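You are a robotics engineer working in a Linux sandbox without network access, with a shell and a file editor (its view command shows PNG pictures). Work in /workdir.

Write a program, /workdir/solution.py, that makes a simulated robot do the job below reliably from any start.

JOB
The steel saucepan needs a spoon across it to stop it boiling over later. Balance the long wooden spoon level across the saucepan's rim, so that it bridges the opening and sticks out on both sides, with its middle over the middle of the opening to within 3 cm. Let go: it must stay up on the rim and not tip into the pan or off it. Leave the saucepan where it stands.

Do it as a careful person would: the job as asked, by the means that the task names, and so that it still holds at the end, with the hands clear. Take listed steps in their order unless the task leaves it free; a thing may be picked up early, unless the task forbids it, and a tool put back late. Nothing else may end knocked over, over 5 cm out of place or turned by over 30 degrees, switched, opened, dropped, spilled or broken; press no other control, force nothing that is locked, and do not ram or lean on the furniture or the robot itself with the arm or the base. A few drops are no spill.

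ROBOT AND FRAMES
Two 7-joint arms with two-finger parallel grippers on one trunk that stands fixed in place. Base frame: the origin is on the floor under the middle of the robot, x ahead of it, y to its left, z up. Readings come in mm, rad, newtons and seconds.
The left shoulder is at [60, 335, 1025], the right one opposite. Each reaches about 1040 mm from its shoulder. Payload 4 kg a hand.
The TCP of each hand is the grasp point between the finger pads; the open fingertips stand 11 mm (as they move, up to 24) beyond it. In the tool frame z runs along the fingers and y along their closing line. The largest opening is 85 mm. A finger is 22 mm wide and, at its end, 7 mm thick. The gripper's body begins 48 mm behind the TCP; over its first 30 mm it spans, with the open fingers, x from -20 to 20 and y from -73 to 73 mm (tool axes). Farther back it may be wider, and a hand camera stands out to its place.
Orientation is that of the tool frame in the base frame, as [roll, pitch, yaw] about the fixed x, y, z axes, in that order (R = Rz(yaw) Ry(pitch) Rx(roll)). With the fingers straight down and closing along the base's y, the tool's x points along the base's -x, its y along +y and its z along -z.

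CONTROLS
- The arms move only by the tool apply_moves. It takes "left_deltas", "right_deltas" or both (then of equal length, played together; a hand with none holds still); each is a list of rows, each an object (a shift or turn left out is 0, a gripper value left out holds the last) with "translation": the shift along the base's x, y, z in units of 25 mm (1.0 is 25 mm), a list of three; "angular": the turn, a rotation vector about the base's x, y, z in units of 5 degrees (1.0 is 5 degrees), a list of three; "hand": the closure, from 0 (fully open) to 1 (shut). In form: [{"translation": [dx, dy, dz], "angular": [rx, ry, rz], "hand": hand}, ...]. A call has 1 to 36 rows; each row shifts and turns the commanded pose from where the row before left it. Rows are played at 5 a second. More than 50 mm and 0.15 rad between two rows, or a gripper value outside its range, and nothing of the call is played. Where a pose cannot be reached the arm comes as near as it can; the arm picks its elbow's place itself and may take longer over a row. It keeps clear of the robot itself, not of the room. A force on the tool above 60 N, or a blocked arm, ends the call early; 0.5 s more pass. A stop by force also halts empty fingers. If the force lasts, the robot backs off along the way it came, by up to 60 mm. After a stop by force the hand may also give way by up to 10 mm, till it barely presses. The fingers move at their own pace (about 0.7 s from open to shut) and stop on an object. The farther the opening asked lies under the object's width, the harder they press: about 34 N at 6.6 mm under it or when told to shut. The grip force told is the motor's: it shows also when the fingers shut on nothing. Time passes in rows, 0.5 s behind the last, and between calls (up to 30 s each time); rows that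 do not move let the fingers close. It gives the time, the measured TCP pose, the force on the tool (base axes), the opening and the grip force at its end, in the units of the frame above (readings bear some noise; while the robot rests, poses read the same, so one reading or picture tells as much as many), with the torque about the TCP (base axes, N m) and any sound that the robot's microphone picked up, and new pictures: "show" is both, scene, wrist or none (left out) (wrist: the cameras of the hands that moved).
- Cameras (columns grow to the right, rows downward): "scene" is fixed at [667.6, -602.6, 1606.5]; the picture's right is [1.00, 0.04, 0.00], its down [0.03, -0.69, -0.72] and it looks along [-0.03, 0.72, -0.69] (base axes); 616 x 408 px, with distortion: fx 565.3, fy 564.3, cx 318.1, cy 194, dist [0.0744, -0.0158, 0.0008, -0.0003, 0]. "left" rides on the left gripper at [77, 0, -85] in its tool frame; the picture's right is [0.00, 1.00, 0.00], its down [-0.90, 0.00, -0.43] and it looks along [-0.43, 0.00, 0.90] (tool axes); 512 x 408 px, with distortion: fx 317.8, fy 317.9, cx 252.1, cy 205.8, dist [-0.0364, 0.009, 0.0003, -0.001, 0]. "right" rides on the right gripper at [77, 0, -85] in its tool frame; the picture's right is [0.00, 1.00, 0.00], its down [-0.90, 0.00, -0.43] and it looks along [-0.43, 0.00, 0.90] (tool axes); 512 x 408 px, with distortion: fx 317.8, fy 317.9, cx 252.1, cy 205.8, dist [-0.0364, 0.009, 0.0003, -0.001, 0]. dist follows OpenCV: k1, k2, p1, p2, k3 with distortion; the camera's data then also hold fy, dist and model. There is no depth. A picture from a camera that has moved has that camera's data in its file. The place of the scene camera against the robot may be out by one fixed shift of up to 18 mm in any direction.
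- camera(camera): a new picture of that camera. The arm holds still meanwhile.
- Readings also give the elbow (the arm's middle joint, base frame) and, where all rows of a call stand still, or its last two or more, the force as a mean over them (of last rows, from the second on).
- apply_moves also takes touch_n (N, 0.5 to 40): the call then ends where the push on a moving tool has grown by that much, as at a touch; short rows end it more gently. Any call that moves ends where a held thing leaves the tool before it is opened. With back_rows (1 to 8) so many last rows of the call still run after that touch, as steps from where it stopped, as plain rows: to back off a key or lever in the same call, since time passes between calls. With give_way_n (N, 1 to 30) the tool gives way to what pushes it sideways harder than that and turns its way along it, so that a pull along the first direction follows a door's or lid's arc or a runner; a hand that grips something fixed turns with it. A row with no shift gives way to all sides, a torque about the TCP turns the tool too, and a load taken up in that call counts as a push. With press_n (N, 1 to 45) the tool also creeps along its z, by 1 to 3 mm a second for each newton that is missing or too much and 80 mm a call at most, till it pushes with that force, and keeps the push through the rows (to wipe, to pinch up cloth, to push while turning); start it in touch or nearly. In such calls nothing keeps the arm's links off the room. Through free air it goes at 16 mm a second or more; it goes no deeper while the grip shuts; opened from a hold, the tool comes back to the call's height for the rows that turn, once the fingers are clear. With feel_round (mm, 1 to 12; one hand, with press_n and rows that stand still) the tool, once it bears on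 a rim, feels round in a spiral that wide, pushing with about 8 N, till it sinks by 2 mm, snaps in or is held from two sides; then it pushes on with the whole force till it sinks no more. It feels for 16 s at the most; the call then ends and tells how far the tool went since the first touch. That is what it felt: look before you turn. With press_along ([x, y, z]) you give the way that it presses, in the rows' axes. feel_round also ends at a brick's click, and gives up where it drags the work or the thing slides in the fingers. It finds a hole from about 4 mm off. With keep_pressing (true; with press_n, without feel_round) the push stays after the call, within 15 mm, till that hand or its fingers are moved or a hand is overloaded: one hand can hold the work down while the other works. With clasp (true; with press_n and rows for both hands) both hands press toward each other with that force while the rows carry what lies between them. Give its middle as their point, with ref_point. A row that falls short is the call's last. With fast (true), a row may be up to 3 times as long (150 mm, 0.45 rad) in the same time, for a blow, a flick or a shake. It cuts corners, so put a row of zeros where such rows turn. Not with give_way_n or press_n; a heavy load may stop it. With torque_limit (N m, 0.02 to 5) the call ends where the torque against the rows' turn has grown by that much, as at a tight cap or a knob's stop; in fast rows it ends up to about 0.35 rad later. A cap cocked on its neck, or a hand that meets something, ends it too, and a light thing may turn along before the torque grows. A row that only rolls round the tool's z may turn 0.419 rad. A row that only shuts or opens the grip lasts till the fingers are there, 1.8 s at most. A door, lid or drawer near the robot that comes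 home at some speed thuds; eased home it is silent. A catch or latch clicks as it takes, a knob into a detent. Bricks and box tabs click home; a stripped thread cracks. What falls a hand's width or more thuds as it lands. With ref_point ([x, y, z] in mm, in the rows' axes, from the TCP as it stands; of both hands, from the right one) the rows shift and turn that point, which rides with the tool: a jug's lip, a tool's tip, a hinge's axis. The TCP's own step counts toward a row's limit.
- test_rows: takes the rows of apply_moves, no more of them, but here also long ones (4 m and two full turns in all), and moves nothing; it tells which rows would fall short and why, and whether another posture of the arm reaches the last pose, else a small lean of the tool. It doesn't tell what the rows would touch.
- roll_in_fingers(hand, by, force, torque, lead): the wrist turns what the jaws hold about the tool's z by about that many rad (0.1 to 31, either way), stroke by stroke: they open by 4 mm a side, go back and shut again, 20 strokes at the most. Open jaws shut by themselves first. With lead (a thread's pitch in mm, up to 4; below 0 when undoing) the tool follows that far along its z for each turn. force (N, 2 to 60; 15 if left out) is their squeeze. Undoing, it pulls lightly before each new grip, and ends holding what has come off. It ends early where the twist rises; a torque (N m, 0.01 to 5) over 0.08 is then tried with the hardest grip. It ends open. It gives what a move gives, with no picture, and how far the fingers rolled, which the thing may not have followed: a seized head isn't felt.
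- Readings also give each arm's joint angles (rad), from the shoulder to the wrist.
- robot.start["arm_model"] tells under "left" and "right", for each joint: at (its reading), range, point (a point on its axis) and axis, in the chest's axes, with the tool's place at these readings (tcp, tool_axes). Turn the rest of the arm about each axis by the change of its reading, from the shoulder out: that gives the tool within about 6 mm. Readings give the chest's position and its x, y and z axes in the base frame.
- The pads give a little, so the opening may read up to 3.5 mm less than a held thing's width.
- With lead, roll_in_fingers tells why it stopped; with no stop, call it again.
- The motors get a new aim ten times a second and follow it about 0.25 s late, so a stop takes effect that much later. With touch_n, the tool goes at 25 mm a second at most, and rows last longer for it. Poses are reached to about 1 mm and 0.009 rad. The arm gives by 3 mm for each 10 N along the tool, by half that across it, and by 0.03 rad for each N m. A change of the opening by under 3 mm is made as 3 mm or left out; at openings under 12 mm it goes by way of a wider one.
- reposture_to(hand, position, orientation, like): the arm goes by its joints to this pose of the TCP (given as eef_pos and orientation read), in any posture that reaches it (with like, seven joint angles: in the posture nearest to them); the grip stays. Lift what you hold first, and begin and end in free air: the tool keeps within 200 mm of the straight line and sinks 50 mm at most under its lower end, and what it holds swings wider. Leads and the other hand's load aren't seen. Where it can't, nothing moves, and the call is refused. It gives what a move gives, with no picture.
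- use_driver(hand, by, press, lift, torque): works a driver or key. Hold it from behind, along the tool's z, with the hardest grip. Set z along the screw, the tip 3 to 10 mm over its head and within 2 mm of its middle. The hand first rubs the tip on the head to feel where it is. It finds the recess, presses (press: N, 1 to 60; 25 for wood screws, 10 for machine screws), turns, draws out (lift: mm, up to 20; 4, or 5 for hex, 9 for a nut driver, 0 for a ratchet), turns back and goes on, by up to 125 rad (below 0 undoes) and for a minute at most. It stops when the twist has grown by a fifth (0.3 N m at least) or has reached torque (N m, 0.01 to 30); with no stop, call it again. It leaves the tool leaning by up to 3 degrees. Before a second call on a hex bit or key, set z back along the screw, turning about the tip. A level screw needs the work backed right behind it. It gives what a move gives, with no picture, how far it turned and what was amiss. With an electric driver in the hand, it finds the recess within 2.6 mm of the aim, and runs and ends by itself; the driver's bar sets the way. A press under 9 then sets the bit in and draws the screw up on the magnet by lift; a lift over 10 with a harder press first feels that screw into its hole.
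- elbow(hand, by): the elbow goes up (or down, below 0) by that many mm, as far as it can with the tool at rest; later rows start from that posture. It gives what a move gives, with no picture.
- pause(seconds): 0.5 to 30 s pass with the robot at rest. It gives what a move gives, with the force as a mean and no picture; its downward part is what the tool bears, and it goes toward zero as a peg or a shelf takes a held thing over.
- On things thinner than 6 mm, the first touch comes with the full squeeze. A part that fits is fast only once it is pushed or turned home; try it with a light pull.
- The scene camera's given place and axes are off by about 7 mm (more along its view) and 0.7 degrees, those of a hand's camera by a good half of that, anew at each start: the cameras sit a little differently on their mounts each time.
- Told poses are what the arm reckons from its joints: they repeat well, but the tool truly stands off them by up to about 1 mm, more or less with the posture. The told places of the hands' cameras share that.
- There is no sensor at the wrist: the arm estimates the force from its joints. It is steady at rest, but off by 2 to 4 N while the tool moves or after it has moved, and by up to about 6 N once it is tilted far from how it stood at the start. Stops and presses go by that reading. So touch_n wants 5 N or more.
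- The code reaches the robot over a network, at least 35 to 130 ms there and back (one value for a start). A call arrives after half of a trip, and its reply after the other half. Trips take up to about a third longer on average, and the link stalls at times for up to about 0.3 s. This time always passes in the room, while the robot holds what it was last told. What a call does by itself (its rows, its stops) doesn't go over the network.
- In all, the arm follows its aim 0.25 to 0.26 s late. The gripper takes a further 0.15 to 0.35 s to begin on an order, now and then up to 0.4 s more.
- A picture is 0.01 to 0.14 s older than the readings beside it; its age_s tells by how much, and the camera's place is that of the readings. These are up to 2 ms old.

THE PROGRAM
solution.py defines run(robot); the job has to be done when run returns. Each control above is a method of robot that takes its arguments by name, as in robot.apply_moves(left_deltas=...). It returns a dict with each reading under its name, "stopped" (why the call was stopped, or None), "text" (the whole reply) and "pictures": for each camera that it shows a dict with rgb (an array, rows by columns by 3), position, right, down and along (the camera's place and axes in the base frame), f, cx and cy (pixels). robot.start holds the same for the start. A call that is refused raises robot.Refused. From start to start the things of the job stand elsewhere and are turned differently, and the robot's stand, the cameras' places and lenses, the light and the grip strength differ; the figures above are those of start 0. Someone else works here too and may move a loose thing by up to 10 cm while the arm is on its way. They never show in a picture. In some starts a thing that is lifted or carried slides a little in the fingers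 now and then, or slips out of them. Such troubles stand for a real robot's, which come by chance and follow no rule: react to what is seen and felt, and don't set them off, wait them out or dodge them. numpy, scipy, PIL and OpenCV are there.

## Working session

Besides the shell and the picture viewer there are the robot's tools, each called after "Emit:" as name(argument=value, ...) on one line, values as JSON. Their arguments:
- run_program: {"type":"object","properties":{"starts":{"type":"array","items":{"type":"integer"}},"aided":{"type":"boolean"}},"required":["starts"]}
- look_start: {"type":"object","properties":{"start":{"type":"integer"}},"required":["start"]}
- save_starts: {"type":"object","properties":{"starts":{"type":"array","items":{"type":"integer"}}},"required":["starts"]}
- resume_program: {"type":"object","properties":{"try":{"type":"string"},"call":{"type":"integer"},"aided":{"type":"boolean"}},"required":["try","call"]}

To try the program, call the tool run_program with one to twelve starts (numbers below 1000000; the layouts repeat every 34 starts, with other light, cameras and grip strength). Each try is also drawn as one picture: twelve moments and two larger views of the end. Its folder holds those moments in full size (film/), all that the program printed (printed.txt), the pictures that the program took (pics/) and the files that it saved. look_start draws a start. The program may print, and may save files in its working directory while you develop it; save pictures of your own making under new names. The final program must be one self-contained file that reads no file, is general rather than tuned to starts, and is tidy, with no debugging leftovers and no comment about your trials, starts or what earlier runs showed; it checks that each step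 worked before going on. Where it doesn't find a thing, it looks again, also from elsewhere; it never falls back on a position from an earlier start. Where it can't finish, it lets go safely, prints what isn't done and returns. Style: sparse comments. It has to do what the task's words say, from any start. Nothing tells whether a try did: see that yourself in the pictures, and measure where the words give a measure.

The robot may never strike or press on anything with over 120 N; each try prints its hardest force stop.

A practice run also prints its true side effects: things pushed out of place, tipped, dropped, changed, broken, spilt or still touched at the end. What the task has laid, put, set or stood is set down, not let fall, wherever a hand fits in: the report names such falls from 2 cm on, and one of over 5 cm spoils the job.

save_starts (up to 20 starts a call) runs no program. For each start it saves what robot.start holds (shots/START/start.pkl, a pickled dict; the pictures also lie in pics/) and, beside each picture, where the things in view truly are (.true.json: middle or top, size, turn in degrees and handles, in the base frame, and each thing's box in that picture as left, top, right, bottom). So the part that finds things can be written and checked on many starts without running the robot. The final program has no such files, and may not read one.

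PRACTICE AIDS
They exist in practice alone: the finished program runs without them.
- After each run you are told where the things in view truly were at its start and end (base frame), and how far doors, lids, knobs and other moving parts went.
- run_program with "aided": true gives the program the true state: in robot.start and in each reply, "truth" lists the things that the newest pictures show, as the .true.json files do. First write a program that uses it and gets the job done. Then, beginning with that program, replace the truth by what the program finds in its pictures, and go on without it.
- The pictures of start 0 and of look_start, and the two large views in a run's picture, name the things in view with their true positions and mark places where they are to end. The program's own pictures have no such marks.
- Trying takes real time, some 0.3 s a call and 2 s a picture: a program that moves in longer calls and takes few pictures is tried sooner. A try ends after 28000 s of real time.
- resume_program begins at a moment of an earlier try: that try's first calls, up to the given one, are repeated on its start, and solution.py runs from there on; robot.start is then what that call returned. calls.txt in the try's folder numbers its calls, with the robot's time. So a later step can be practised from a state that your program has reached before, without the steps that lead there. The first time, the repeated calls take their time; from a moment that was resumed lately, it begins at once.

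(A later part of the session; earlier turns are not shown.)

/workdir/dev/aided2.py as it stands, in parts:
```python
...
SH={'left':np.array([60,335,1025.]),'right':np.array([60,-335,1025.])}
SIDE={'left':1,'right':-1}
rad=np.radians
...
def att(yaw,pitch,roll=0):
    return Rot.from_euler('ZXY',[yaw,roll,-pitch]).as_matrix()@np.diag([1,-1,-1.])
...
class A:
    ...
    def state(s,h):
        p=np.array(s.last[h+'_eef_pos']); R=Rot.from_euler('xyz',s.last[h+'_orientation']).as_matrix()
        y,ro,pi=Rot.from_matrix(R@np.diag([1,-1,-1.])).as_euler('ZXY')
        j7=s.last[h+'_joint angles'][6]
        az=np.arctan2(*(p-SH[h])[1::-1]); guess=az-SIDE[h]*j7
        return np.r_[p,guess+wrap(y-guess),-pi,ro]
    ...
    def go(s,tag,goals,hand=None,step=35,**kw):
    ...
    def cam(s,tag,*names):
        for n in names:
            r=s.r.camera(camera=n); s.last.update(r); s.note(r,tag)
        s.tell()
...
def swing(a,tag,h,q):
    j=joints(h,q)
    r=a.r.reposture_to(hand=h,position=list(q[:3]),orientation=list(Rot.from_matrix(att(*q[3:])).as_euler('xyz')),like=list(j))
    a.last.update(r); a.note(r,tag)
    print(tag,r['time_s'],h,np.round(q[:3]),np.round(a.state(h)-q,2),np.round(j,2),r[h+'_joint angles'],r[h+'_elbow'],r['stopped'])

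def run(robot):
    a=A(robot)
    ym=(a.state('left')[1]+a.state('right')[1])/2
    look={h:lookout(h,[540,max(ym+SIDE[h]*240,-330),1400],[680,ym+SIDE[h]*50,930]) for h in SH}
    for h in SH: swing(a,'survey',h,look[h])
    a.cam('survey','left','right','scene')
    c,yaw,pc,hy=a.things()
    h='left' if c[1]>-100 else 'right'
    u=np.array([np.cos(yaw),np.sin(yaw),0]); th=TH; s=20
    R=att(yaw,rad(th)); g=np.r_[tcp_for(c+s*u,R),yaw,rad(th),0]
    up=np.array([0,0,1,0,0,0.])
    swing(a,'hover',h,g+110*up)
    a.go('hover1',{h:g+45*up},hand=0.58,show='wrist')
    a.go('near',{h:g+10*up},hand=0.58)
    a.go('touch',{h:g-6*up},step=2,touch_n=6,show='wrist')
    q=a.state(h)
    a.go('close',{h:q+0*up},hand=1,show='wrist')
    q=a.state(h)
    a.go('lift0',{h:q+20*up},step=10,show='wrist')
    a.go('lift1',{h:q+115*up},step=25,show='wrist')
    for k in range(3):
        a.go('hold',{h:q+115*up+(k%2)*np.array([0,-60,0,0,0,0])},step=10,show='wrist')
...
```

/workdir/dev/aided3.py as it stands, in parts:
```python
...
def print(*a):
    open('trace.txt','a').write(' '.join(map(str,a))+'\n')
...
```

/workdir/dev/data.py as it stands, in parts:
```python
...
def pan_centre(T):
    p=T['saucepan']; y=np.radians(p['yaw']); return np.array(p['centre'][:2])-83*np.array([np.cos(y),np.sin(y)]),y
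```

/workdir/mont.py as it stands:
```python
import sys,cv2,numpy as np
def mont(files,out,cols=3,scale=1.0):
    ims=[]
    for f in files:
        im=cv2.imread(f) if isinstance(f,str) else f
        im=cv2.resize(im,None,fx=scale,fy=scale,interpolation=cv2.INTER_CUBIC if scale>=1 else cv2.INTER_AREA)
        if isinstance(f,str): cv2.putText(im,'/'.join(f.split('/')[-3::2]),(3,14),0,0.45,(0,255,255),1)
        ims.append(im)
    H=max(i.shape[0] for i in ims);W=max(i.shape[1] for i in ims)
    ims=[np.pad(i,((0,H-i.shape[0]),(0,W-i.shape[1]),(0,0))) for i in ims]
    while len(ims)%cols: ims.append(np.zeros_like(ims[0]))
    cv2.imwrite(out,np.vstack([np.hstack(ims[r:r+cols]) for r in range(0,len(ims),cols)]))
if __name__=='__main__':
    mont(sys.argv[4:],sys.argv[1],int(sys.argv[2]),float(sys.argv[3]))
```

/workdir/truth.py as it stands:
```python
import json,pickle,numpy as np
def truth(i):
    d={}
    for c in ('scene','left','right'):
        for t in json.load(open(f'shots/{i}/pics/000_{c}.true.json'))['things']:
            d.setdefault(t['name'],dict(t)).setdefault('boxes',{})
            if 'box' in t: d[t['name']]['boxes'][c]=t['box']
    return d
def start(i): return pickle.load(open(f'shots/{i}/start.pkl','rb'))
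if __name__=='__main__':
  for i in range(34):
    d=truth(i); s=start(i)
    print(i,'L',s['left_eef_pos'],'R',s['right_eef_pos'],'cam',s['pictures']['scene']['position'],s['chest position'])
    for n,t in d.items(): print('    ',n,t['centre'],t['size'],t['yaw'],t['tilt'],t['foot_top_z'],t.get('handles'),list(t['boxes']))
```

```bash
cd /workdir && python - <<'E'
import sys; sys.path[:0]=['dev']
from truth import *
from data import pan_centre
for i in range(34):
    d=truth(i); s=start(i)
    sp=d.get('wooden spoon'); 
    pc,hy=pan_centre(d) if 'saucepan' in d else (None,0)
    print(i,'Fy',round((s['left_eef_pos'][1]+s['right_eef_pos'][1])/2),'z',round(s['left_eef_pos'][2]),'sp',sp['centre'][:2],sp['yaw'],'pan',np.round(pc),round(np.degrees(hy)),[ (n[:6],t['centre'][:2]) for n,t in d.items() if n not in('wooden spoon','saucepan')][:6])
E
```

```text
0 Fy -42 z 1130 sp [656.0, 105.0] -90.0 pan [ 714. -150.] 0 [('cereal', [654.0, -450.0])]
1 Fy -62 z 1161 sp [551.0, -68.0] -90.0 pan [ 682. -150.] 0 [('cereal', [622.0, -450.0])]
2 Fy -152 z 1183 sp [592.0, -31.0] -90.0 pan [ 687. -338.] -179 [('cereal', [546.0, -550.0])]
3 Fy -192 z 1130 sp [525.0, -204.0] -90.0 pan [ 700. -250.] 0 [('cereal', [640.0, -550.0])]
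4 Fy -8 z 1206 sp [505.0, 160.0] -90.0 pan [ 817. -121.] 90 []
5 Fy -216 z 1130 sp [625.0, -360.0] -90.0 pan [ 760. -316.] 0 []
6 Fy -44 z 1209 sp [508.0, 71.0] -90.0 pan [ 626. -200.] 0 []
7 Fy -133 z 1250 sp [538.0, -224.0] -90.0 pan [ 724. -250.] 0 []
8 Fy -111 z 1130 sp [513.0, -129.0] -90.0 pan [ 779. -226.] 119 []
9 Fy -107 z 1183 sp [611.0, 9.0] -90.0 pan [ 641. -297.] -16 []
10 Fy -86 z 1185 sp [561.0, 11.0] -90.0 pan [ 714. -200.] 0 [('cereal', [654.0, -500.0])]
11 Fy -80 z 1131 sp [559.0, -20.0] -90.0 pan [ 688. -250.] 0 []
12 Fy 78 z 1172 sp [750.0, 75.0] -45.0 pan [801. 224.] 135 []
13 Fy -76 z 1191 sp [515.0, 97.0] -90.0 pan [ 660. -200.] 0 [('cereal', [600.0, -500.0])]
14 Fy -55 z 1155 sp [570.0, 44.0] -90.0 pan [ 760. -220.] 0 []
15 Fy -44 z 1170 sp [818.0, 16.0] -90.0 pan [ 775. -259.] -175 []
16 Fy -121 z 1213 sp [579.0, -79.0] -90.0 pan [ 760. -294.] 0 []
17 Fy -118 z 1162 sp [578.0, -4.0] -90.0 pan [ 614. -322.] 0 []
18 Fy -39 z 1130 sp [565.0, -25.0] -90.0 pan [ 728. -200.] 0 []
19 Fy -15 z 1130 sp [530.0, 122.0] -90.0 pan [ 666. -145.] -83 []
20 Fy -232 z 1131 sp [526.0, -288.0] -90.0 pan [ 707. -294.] 77 []
21 Fy -173 z 1130 sp [510.0, -30.0] -90.0 pan [ 523. -340.] 8 [('cereal', [581.0, -550.0])]
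22 Fy -55 z 1211 sp [789.0, -5.0] -90.0 pan [ 760. -285.] 0 []
23 Fy -73 z 1214 sp [668.0, 52.0] -90.0 pan [ 641. -288.] 1 [('cereal', [619.0, -500.0])]
24 Fy -56 z 1207 sp [561.0, 56.0] -90.0 pan [ 622. -200.] 0 [('cereal', [562.0, -500.0])]
25 Fy -43 z 1203 sp [661.0, -18.0] -90.0 pan [ 789. -150.] 0 []
26 Fy -96 z 1188 sp [546.0, -20.0] -90.0 pan [ 656. -200.] 0 [('cereal', [596.0, -500.0])]
27 Fy -78 z 1159 sp [668.0, -174.0] -90.0 pan [ 810. -235.] 0 []
28 Fy -94 z 1130 sp [510.0, -128.0] -90.0 pan [ 701. -160.] 71 []
29 Fy -36 z 1130 sp [587.0, 22.0] -90.0 pan [ 820. -144.] -86 [('cereal', [702.0, -500.0])]
30 Fy -48 z 1211 sp [628.0, 103.0] -90.0 pan [ 613. -150.] 0 [('cereal', [553.0, -450.0])]
31 Fy -25 z 1131 sp [510.0, 119.0] -90.0 pan [ 683. -192.] 91 [('cereal', [552.0, -450.0])]
32 Fy -79 z 1156 sp [570.0, -96.0] -90.0 pan [ 760. -230.] 0 []
33 Fy -53 z 1217 sp [518.0, 67.0] -90.0 pan [ 661. -156.] 82 [('cereal', [573.0, -500.0])]
```

```bash
cd /workdir && python - <<'E'
src=open('dev/aided2.py').read()
src=src[:src.index('def run(robot):')]
src+='''
def post(h,C,pitch,ty):
    roll=np.arctan2(ty-C[1],C[2]-930); 
    return np.r_[np.array(C)-att(0,rad(pitch),roll)@[77,0,-85],0,rad(pitch),roll]
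def run(robot):
    a=A(robot)
    ym=(a.state('left')[1]+a.state('right')[1])/2
    C={h:[520,max(ym+SIDE[h]*230,-330),1410] for h in SH}
    for h in SH: swing(a,'A',h,post(h,C[h],31,ym+SIDE[h]*60))
    a.cam('A','left','right','scene')
    B={h:post(h,C[h],45,ym+SIDE[h]*60) for h in SH}
    a.go('B',B,show='wrist')
    B2={h:B[h]+np.r_[SIDE[h]*45*att(*B[h][3:])[:,1],0,0,0] for h in SH}
    a.go('C',B2,show='wrist')
'''
open('dev/aided4.py','w').write(src); open('solution.py','w').write(src)
E
```

```text
(no output)
```

Emit:
run_program(starts=[34,36,38,39,42,46,49,53,54,55,56,63], aided=true)

```text
start 34: the program ran to its end; ended at 20 s after 7 calls; force stops 0; side effects: wooden spoon lies in saucepan, not on its rim; picture: runs/008_start34/film.png
truly, at the start (base frame, mm): wooden spoon middle [656.0, 105.0, 923.0], turned -90.0 degrees; saucepan middle [797.0, -150.0, 963.0], turned 0.0 degrees
truly, at the end (base frame, mm): wooden spoon middle [656.0, 105.0, 923.0], turned -90.0 degrees; saucepan middle [797.0, -150.0, 963.0], turned 0.0 degrees

start 36: the program ran to its end; ended at 21 s after 7 calls; force stops 0; side effects: wooden spoon lies in saucepan, not on its rim; picture: runs/008_start36/film.png
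truly, at the start (base frame, mm): wooden spoon middle [592.0, -31.0, 923.0], turned -90.0 degrees; saucepan middle [604.0, -339.0, 963.0], turned -179.0 degrees; spray bottle trigger middle [865.0, -78.0, 1139.0], turned to -0.0 degrees (shut 0.0, open 20.0); dish soap middle [866.0, 50.0, 1026.0], turned -90.0 degrees; spray bottle middle [846.0, -110.0, 1049.0], turned -120.0 degrees; cereal bowl middle [546.0, -550.0, 948.0], turned 180.0 degrees
truly, at the end (base frame, mm): wooden spoon middle [592.0, -31.0, 923.0], turned -90.0 degrees; saucepan middle [604.0, -339.0, 963.0], turned -179.0 degrees; spray bottle trigger middle [865.0, -78.0, 1139.0], turned to -0.0 degrees (shut 0.0, open 20.0)
truly, parts that move: spray bottle trigger turns from 0 (shut) to 20 (open) degrees: -0 at the start, -0 to -0 on the way, -0 at the end

start 38: the program ran to its end; ended at 20 s after 7 calls; force stops 0; side effects: wooden spoon lies in saucepan, not on its rim; picture: runs/008_start38/film.png
truly, at the start (base frame, mm): wooden spoon middle [505.0, 160.0, 922.0], turned -90.0 degrees; saucepan middle [817.0, -38.0, 963.0], turned 90.0 degrees; cereal bowl middle [700.0, -423.0, 948.0], turned 180.0 degrees
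truly, at the end (base frame, mm): wooden spoon middle [505.0, 160.0, 922.0], turned -90.0 degrees; saucepan middle [817.0, -38.0, 963.0], turned 90.0 degrees

start 39: the program ran to its end; ended at 21 s after 7 calls; force stops 0; side effects: wooden spoon lies in saucepan, not on its rim; picture: runs/008_start39/film.png
truly, at the start (base frame, mm): wooden spoon middle [625.0, -360.0, 922.0], turned -90.0 degrees; saucepan middle [843.0, -316.0, 963.0], turned 0.0 degrees
truly, at the end (base frame, mm): wooden spoon middle [625.0, -360.0, 922.0], turned -90.0 degrees; saucepan middle [843.0, -316.0, 963.0], turned 0.0 degrees

start 42: the program ran to its end; ended at 20 s after 7 calls; force stops 0; side effects: wooden spoon lies in saucepan, not on its rim; picture: runs/008_start42/film.png
truly, at the start (base frame, mm): wooden spoon middle [513.0, -129.0, 922.0], turned -90.0 degrees; saucepan middle [739.0, -154.0, 963.0], turned 119.0 degrees
truly, at the end (base frame, mm): wooden spoon middle [513.0, -129.0, 922.0], turned -90.0 degrees; saucepan middle [739.0, -154.0, 963.0], turned 119.0 degrees

start 46: the program ran to its end; ended at 20 s after 7 calls; force stops 0; side effects: wooden spoon lies in saucepan, not on its rim; picture: runs/008_start46/film.png
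truly, at the start (base frame, mm): wooden spoon middle [750.0, 75.0, 922.0], turned -45.0 degrees; saucepan middle [742.0, 283.0, 963.0], turned 135.0 degrees
truly, at the end (base frame, mm): wooden spoon middle [750.0, 75.0, 922.0], turned -45.0 degrees; saucepan middle [742.0, 283.0, 963.0], turned 135.0 degrees

start 49: the program ran to its end; ended at 21 s after 7 calls; force stops 0; side effects: wooden spoon lies in saucepan, not on its rim; picture: runs/008_start49/film.png
truly, at the start (base frame, mm): wooden spoon middle [818.0, 16.0, 922.0], turned -90.0 degrees; saucepan middle [692.0, -266.0, 963.0], turned -175.0 degrees
truly, at the end (base frame, mm): wooden spoon middle [818.0, 16.0, 922.0], turned -90.0 degrees; saucepan middle [692.0, -266.0, 963.0], turned -175.0 degrees

start 53: the program ran to its end; ended at 21 s after 7 calls; force stops 0; side effects: wooden spoon lies in saucepan, not on its rim; picture: runs/008_start53/film.png
truly, at the start (base frame, mm): wooden spoon middle [530.0, 122.0, 922.0], turned -90.0 degrees; saucepan middle [676.0, -227.0, 963.0], turned -83.0 degrees
truly, at the end (base frame, mm): wooden spoon middle [530.0, 122.0, 922.0], turned -90.0 degrees; saucepan middle [676.0, -227.0, 963.0], turned -83.0 degrees

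start 54: the program ran to its end; ended at 22 s after 7 calls; force stops 0; side effects: wooden spoon lies in saucepan, not on its rim; picture: runs/008_start54/film.png
truly, at the start (base frame, mm): wooden spoon middle [526.0, -288.0, 922.0], turned -90.0 degrees; saucepan middle [726.0, -213.0, 963.0], turned 77.0 degrees; cereal bowl middle [700.0, -604.0, 948.0], turned 180.0 degrees
truly, at the end (base frame, mm): wooden spoon middle [526.0, -288.0, 922.0], turned -90.0 degrees; saucepan middle [726.0, -213.0, 963.0], turned 77.0 degrees

start 55: the program ran to its end; ended at 20 s after 7 calls; force stops 0; side effects: wooden spoon lies in saucepan, not on its rim; picture: runs/008_start55/film.png
truly, at the start (base frame, mm): wooden spoon middle [510.0, -30.0, 922.0], turned -90.0 degrees; saucepan middle [605.0, -328.0, 963.0], turned 8.0 degrees; cereal bowl middle [581.0, -550.0, 948.0], turned 180.0 degrees
truly, at the end (base frame, mm): wooden spoon middle [510.0, -30.0, 922.0], turned -90.0 degrees; saucepan middle [605.0, -328.0, 963.0], turned 8.0 degrees; spray bottle trigger middle [900.0, -78.0, 1139.0], turned to -0.0 degrees (shut 0.0, open 20.0)
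truly, parts that move: spray bottle trigger turns from 0 (shut) to 20 (open) degrees: -0 at the start, -0 to -0 on the way, -0 at the end

start 56: the program ran to its end; ended at 21 s after 7 calls; force stops 0; side effects: wooden spoon lies in saucepan, not on its rim; picture: runs/008_start56/film.png
truly, at the start (base frame, mm): wooden spoon middle [789.0, -5.0, 923.0], turned -90.0 degrees; saucepan middle [843.0, -285.0, 963.0], turned 0.0 degrees
truly, at the end (base frame, mm): wooden spoon middle [789.0, -5.0, 923.0], turned -90.0 degrees; saucepan middle [843.0, -285.0, 963.0], turned 0.0 degrees

start 63: the program ran to its end; ended at 20 s after 7 calls; force stops 0; side effects: wooden spoon lies in saucepan, not on its rim; picture: runs/008_start63/film.png
truly, at the start (base frame, mm): wooden spoon middle [587.0, 22.0, 922.0], turned -90.0 degrees; saucepan middle [826.0, -227.0, 963.0], turned -86.0 degrees
truly, at the end (base frame, mm): wooden spoon middle [587.0, 22.0, 922.0], turned -90.0 degrees; saucepan middle [826.0, -227.0, 963.0], turned -86.0 degrees
```

Emit:
run_program(starts=[35,37,40,41,43,44,45,47,48,50,51], aided=true)

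```text
start 35: the program ran to its end; ended at 20 s after 7 calls; force stops 0; side effects: wooden spoon lies in saucepan, not on its rim; picture: runs/009_start35/film.png
truly, at the start (base frame, mm): wooden spoon middle [551.0, -68.0, 922.0], turned -90.0 degrees; saucepan middle [765.0, -150.0, 963.0], turned 0.0 degrees; cereal bowl middle [622.0, -450.0, 948.0], turned 180.0 degrees
truly, at the end (base frame, mm): wooden spoon middle [551.0, -68.0, 922.0], turned -90.0 degrees; saucepan middle [765.0, -150.0, 963.0], turned 0.0 degrees; cereal bowl middle [622.0, -450.0, 948.0], turned 180.0 degrees

start 37: the program ran to its end; ended at 21 s after 7 calls; force stops 0; side effects: wooden spoon lies in saucepan, not on its rim; picture: runs/009_start37/film.png
truly, at the start (base frame, mm): wooden spoon middle [525.0, -204.0, 922.0], turned -90.0 degrees; saucepan middle [783.0, -250.0, 963.0], turned 0.0 degrees
truly, at the end (base frame, mm): wooden spoon middle [525.0, -204.0, 922.0], turned -90.0 degrees; saucepan middle [783.0, -250.0, 963.0], turned 0.0 degrees

start 40: the program ran to its end; ended at 20 s after 7 calls; force stops 0; side effects: wooden spoon lies in saucepan, not on its rim; picture: runs/009_start40/film.png
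truly, at the start (base frame, mm): wooden spoon middle [508.0, 71.0, 922.0], turned -90.0 degrees; saucepan middle [709.0, -200.0, 963.0], turned 0.0 degrees
truly, at the end (base frame, mm): wooden spoon middle [508.0, 71.0, 922.0], turned -90.0 degrees; saucepan middle [709.0, -200.0, 963.0], turned 0.0 degrees; spray bottle trigger middle [885.0, -28.0, 1139.0], turned to -0.0 degrees (shut 0.0, open 20.0)
truly, parts that move: spray bottle trigger turns from 0 (shut) to 20 (open) degrees: -0 at the start, -0 to -0 on the way, -0 at the end

start 41: the program ran to its end; ended at 20 s after 7 calls; force stops 0; side effects: wooden spoon lies in saucepan, not on its rim; picture: runs/009_start41/film.png
truly, at the start (base frame, mm): wooden spoon middle [538.0, -224.0, 922.0], turned -90.0 degrees; saucepan middle [807.0, -250.0, 963.0], turned 0.0 degrees
truly, at the end (base frame, mm): wooden spoon middle [538.0, -224.0, 922.0], turned -90.0 degrees; saucepan middle [807.0, -250.0, 963.0], turned 0.0 degrees

start 43: the program ran to its end; ended at 20 s after 7 calls; force stops 0; side effects: wooden spoon lies in saucepan, not on its rim; picture: runs/009_start43/film.png
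truly, at the start (base frame, mm): wooden spoon middle [611.0, 9.0, 923.0], turned -90.0 degrees; saucepan middle [721.0, -320.0, 963.0], turned -16.0 degrees
truly, at the end (base frame, mm): wooden spoon middle [611.0, 9.0, 923.0], turned -90.0 degrees; saucepan middle [721.0, -320.0, 963.0], turned -16.0 degrees

start 44: the program ran to its end; ended at 21 s after 7 calls; force stops 0; side effects: wooden spoon lies in saucepan, not on its rim; picture: runs/009_start44/film.png
truly, at the start (base frame, mm): wooden spoon middle [561.0, 11.0, 922.0], turned -90.0 degrees; saucepan middle [797.0, -200.0, 963.0], turned 0.0 degrees; cereal bowl middle [654.0, -500.0, 948.0], turned -180.0 degrees; soap pump middle [820.0, 794.0, 995.0], slid to -0.0 (shut 0.0, open 13.0)
truly, at the end (base frame, mm): wooden spoon middle [561.0, 11.0, 922.0], turned -90.0 degrees; saucepan middle [797.0, -200.0, 963.0], turned 0.0 degrees; tap spout middle [932.0, 465.0, 1186.0], turned to 0.0 degrees (shut 0.0, open 60.0)
truly, parts that move: soap pump slides from 0 (shut) to 13 (open) mm: -0 at the start, -0 to -0 on the way, -0 at the end; tap spout turns from 0 (shut) to 60 (open) degrees: 0 at the start, 0 to 0 on the way, 0 at the end

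start 45: the program ran to its end; ended at 21 s after 7 calls; force stops 0; side effects: wooden spoon lies in saucepan, not on its rim; picture: runs/009_start45/film.png
truly, at the start (base frame, mm): wooden spoon middle [559.0, -20.0, 923.0], turned -90.0 degrees; saucepan middle [771.0, -250.0, 963.0], turned 0.0 degrees
truly, at the end (base frame, mm): wooden spoon middle [559.0, -20.0, 923.0], turned -90.0 degrees; saucepan middle [771.0, -250.0, 963.0], turned 0.0 degrees

start 47: the program ran to its end; ended at 20 s after 7 calls; force stops 0; side effects: wooden spoon lies in saucepan, not on its rim; picture: runs/009_start47/film.png
truly, at the start (base frame, mm): wooden spoon middle [515.0, 97.0, 922.0], turned -90.0 degrees; saucepan middle [743.0, -200.0, 963.0], turned 0.0 degrees; cereal bowl middle [600.0, -500.0, 948.0], turned -180.0 degrees
truly, at the end (base frame, mm): wooden spoon middle [515.0, 97.0, 922.0], turned -90.0 degrees; saucepan middle [743.0, -200.0, 963.0], turned 0.0 degrees

start 48: the program ran to its end; ended at 20 s after 7 calls; force stops 0; side effects: wooden spoon lies in saucepan, not on its rim; picture: runs/009_start48/film.png
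truly, at the start (base frame, mm): wooden spoon middle [570.0, 44.0, 922.0], turned -90.0 degrees; saucepan middle [843.0, -220.0, 963.0], turned 0.0 degrees
truly, at the end (base frame, mm): wooden spoon middle [570.0, 44.0, 922.0], turned -90.0 degrees; saucepan middle [843.0, -220.0, 963.0], turned 0.0 degrees

start 50: the program ran to its end; ended at 20 s after 7 calls; force stops 0; side effects: wooden spoon lies in saucepan, not on its rim; picture: runs/009_start50/film.png
truly, at the start (base frame, mm): wooden spoon middle [579.0, -79.0, 922.0], turned -90.0 degrees; saucepan middle [843.0, -294.0, 963.0], turned 0.0 degrees
truly, at the end (base frame, mm): wooden spoon middle [579.0, -79.0, 922.0], turned -90.0 degrees; saucepan middle [843.0, -294.0, 963.0], turned 0.0 degrees

start 51: the program ran to its end; ended at 21 s after 7 calls; force stops 0; side effects: wooden spoon lies in saucepan, not on its rim; picture: runs/009_start51/film.png
truly, at the start (base frame, mm): wooden spoon middle [578.0, -4.0, 922.0], turned -90.0 degrees; saucepan middle [697.0, -322.0, 963.0], turned 0.0 degrees
truly, at the end (base frame, mm): wooden spoon middle [578.0, -4.0, 922.0], turned -90.0 degrees; saucepan middle [697.0, -322.0, 963.0], turned 0.0 degrees
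```

Emit:
run_program(starts=[52,57,58,59,60,61,62,64,65,66,67], aided=true)

```text
start 52: the program ran to its end; ended at 20 s after 7 calls; force stops 0; side effects: wooden spoon lies in saucepan, not on its rim; picture: runs/010_start52/film.png
truly, at the start (base frame, mm): wooden spoon middle [565.0, -25.0, 922.0], turned -90.0 degrees; saucepan middle [811.0, -200.0, 963.0], turned 0.0 degrees; cereal bowl middle [668.0, -500.0, 948.0], turned 180.0 degrees
truly, at the end (base frame, mm): wooden spoon middle [565.0, -25.0, 922.0], turned -90.0 degrees; saucepan middle [811.0, -200.0, 963.0], turned 0.0 degrees

start 57: the program ran to its end; ended at 20 s after 7 calls; force stops 0; side effects: wooden spoon lies in saucepan, not on its rim; picture: runs/010_start57/film.png
truly, at the start (base frame, mm): wooden spoon middle [668.0, 52.0, 923.0], turned -90.0 degrees; saucepan middle [724.0, -287.0, 963.0], turned 1.0 degrees
truly, at the end (base frame, mm): wooden spoon middle [668.0, 52.0, 923.0], turned -90.0 degrees; saucepan middle [724.0, -287.0, 963.0], turned 1.0 degrees

start 58: the program ran to its end; ended at 20 s after 7 calls; force stops 0; side effects: wooden spoon lies in saucepan, not on its rim; picture: runs/010_start58/film.png
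truly, at the start (base frame, mm): wooden spoon middle [561.0, 56.0, 923.0], turned -90.0 degrees; saucepan middle [705.0, -200.0, 963.0], turned 0.0 degrees
truly, at the end (base frame, mm): wooden spoon middle [561.0, 56.0, 923.0], turned -90.0 degrees; saucepan middle [705.0, -200.0, 963.0], turned 0.0 degrees; spray bottle trigger middle [881.0, -28.0, 1139.0], turned to -0.0 degrees (shut 0.0, open 20.0)
truly, parts that move: spray bottle trigger turns from 0 (shut) to 20 (open) degrees: -0 at the start, -0 to -0 on the way, -0 at the end

start 59: the program ran to its end; ended at 20 s after 7 calls; force stops 0; side effects: wooden spoon lies in saucepan, not on its rim; picture: runs/010_start59/film.png
truly, at the start (base frame, mm): wooden spoon middle [661.0, -18.0, 922.0], turned -90.0 degrees; saucepan middle [872.0, -150.0, 963.0], turned 0.0 degrees; cereal bowl middle [729.0, -450.0, 948.0], turned 180.0 degrees
truly, at the end (base frame, mm): wooden spoon middle [661.0, -18.0, 922.0], turned -90.0 degrees; saucepan middle [872.0, -150.0, 963.0], turned 0.0 degrees

start 60: the program ran to its end; ended at 20 s after 7 calls; force stops 0; side effects: wooden spoon lies in saucepan, not on its rim; picture: runs/010_start60/film.png
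truly, at the start (base frame, mm): wooden spoon middle [546.0, -20.0, 922.0], turned -90.0 degrees; saucepan middle [739.0, -200.0, 963.0], turned 0.0 degrees
truly, at the end (base frame, mm): wooden spoon middle [546.0, -20.0, 922.0], turned -90.0 degrees; saucepan middle [739.0, -200.0, 963.0], turned 0.0 degrees; spray bottle trigger middle [915.0, -28.0, 1139.0], turned to -0.0 degrees (shut 0.0, open 20.0)
truly, parts that move: spray bottle trigger turns from 0 (shut) to 20 (open) degrees: -0 at the start, -0 to -0 on the way, -0 at the end

start 61: the program ran to its end; ended at 20 s after 7 calls; force stops 0; side effects: wooden spoon lies in saucepan, not on its rim; picture: runs/010_start61/film.png
truly, at the start (base frame, mm): wooden spoon middle [668.0, -174.0, 922.0], turned -90.0 degrees; saucepan middle [893.0, -235.0, 963.0], turned 0.0 degrees
truly, at the end (base frame, mm): wooden spoon middle [668.0, -174.0, 922.0], turned -90.0 degrees; saucepan middle [893.0, -235.0, 963.0], turned 0.0 degrees

start 62: the program ran to its end; ended at 21 s after 7 calls; force stops 0; side effects: wooden spoon lies in saucepan, not on its rim; picture: runs/010_start62/film.png
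truly, at the start (base frame, mm): wooden spoon middle [510.0, -128.0, 922.0], turned -90.0 degrees; saucepan middle [728.0, -83.0, 963.0], turned 71.0 degrees
truly, at the end (base frame, mm): wooden spoon middle [510.0, -128.0, 922.0], turned -90.0 degrees; saucepan middle [728.0, -83.0, 963.0], turned 71.0 degrees

start 64: the program ran to its end; ended at 21 s after 7 calls; force stops 0; side effects: wooden spoon lies in saucepan, not on its rim; picture: runs/010_start64/film.png
truly, at the start (base frame, mm): wooden spoon middle [628.0, 103.0, 923.0], turned -90.0 degrees; saucepan middle [696.0, -150.0, 963.0], turned 0.0 degrees; cereal bowl middle [553.0, -450.0, 948.0], turned 180.0 degrees
truly, at the end (base frame, mm): wooden spoon middle [628.0, 103.0, 923.0], turned -90.0 degrees; saucepan middle [696.0, -150.0, 963.0], turned 0.0 degrees; spray bottle trigger middle [872.0, 22.0, 1139.0], turned to -0.0 degrees (shut 0.0, open 20.0)
truly, parts that move: spray bottle trigger turns from 0 (shut) to 20 (open) degrees: -0 at the start, -0 to -0 on the way, -0 at the end

start 65: the program ran to its end; ended at 20 s after 7 calls; force stops 0; side effects: wooden spoon lies in saucepan, not on its rim; picture: runs/010_start65/film.png
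truly, at the start (base frame, mm): wooden spoon middle [510.0, 119.0, 922.0], turned -90.0 degrees; saucepan middle [682.0, -109.0, 963.0], turned 91.0 degrees; cereal bowl middle [552.0, -450.0, 948.0], turned -180.0 degrees
truly, at the end (base frame, mm): wooden spoon middle [510.0, 119.0, 922.0], turned -90.0 degrees; saucepan middle [682.0, -109.0, 963.0], turned 91.0 degrees; spray bottle trigger middle [871.0, 22.0, 1139.0], turned to -0.0 degrees (shut 0.0, open 20.0)
truly, parts that move: spray bottle trigger turns from 0 (shut) to 20 (open) degrees: -0 at the start, -0 to -0 on the way, -0 at the end

start 66: the program ran to its end; ended at 20 s after 7 calls; force stops 0; side effects: wooden spoon lies in saucepan, not on its rim; picture: runs/010_start66/film.png
truly, at the start (base frame, mm): wooden spoon middle [570.0, -96.0, 922.0], turned -90.0 degrees; saucepan middle [843.0, -230.0, 963.0], turned 0.0 degrees
truly, at the end (base frame, mm): wooden spoon middle [570.0, -96.0, 922.0], turned -90.0 degrees; saucepan middle [843.0, -230.0, 963.0], turned 0.0 degrees

start 67: the program ran to its end; ended at 20 s after 7 calls; force stops 0; side effects: wooden spoon lies in saucepan, not on its rim; picture: runs/010_start67/film.png
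truly, at the start (base frame, mm): wooden spoon middle [518.0, 67.0, 922.0], turned -90.0 degrees; saucepan middle [673.0, -74.0, 963.0], turned 82.0 degrees
truly, at the end (base frame, mm): wooden spoon middle [518.0, 67.0, 922.0], turned -90.0 degrees; saucepan middle [673.0, -74.0, 963.0], turned 82.0 degrees; spray bottle trigger middle [892.0, -28.0, 1139.0], turned to -0.0 degrees (shut 0.0, open 20.0)
truly, parts that move: spray bottle trigger turns from 0 (shut) to 20 (open) degrees: -0 at the start, -0 to -0 on the way, -0 at the end
```

```bash
cd /workdir && ls runs/008_start36/pics/*.png; cat runs/008_start36/trace.txt | cut -c1-220; python mont.py mine/a.png 4 0.75 $(for r in 008_start36 008_start46 008_start63 008_start49; do ls runs/$r/pics/*_left.png | sed -n '2,3p'; ls runs/$r/pics/*_right.png | sed -n '2,3p'; done); grep -h "^[BC] " runs/00[89]*/trace.txt runs/010*/trace.txt | grep -v "\[\]$" | head
```

```text
runs/008_start36/pics/000_left.png
runs/008_start36/pics/000_right.png
runs/008_start36/pics/000_scene.png
runs/008_start36/pics/005_left.png
runs/008_start36/pics/006_right.png
runs/008_start36/pics/007_scene.png
runs/008_start36/pics/008_left.png
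runs/008_start36/pics/008_right.png
runs/008_start36/pics/009_left.png
runs/008_start36/pics/009_right.png
A 9.9 left [ 498.   73. 1304.] [-0.28 -0.34 -0.04 -0.    0.    0.  ] [ 0.56  0.08  0.    1.14  0.03  1.3  -0.65] [0.562, 0.073, 0.023, 1.141, 0.019, 1.299, -0.63] [89.0, 317.9, 1444.1] None
A 18.5 right [ 498. -296. 1303.] [ 0.02 -0.06  0.26 -0.    0.   -0.  ] [-0.15 -0.03  0.    1.24 -0.34  1.41  0.02] [0.131, -0.038, 0.278, 1.248, -0.328, 1.417, 0.03] [46.0, -336.9, 1445.1] None
      spoon [592.0, -31.0, 923.0] -90.0 1 [913.0, 932.0] [[592.0, 29.0, 922.0]] pan [604.0, -339.0, 963.0] -179.0
B 20.3 left [ 526.   72. 1302.] err [-0.06  0.14  0.38] w 85.2 gf 0.1 F [0.3, -0.4, -1.9] j [1.37, 0.272, 0.972, -0.834]  []
B 20.3 right [ 526. -296. 1301.] err [-0.16  0.13  0.  ] w 85.2 gf 0.0 F [0.5, 1.0, 1.4] j [1.494, -0.298, 1.025, 0.021]  []
      spoon [592.0, -31.0, 923.0] -90.0 1 [913.0, 932.0] [[592.0, 29.0, 922.0]] pan [604.0, -339.0, 963.0] -179.0
C 21.4 left [ 526.   30. 1317.] err [ 0.44  0.36 -0.04] w 85.2 gf 0.0 F [2.1, 0.4, -0.9] j [1.237, 0.379, 1.065, -0.949]  []
C 21.4 right [ 526. -253. 1314.] err [ 0.44 -0.31 -0.36] w 85.2 gf 0.0 F [0.3, 0.0, 0.5] j [1.449, -0.176, 1.021, -0.162]  []
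      spoon [592.0, -31.0, 923.0] -90.0 1 [913.0, 932.0] [[592.0, 29.0, 922.0]] pan [604.0, -339.0, 963.0] -179.0
```

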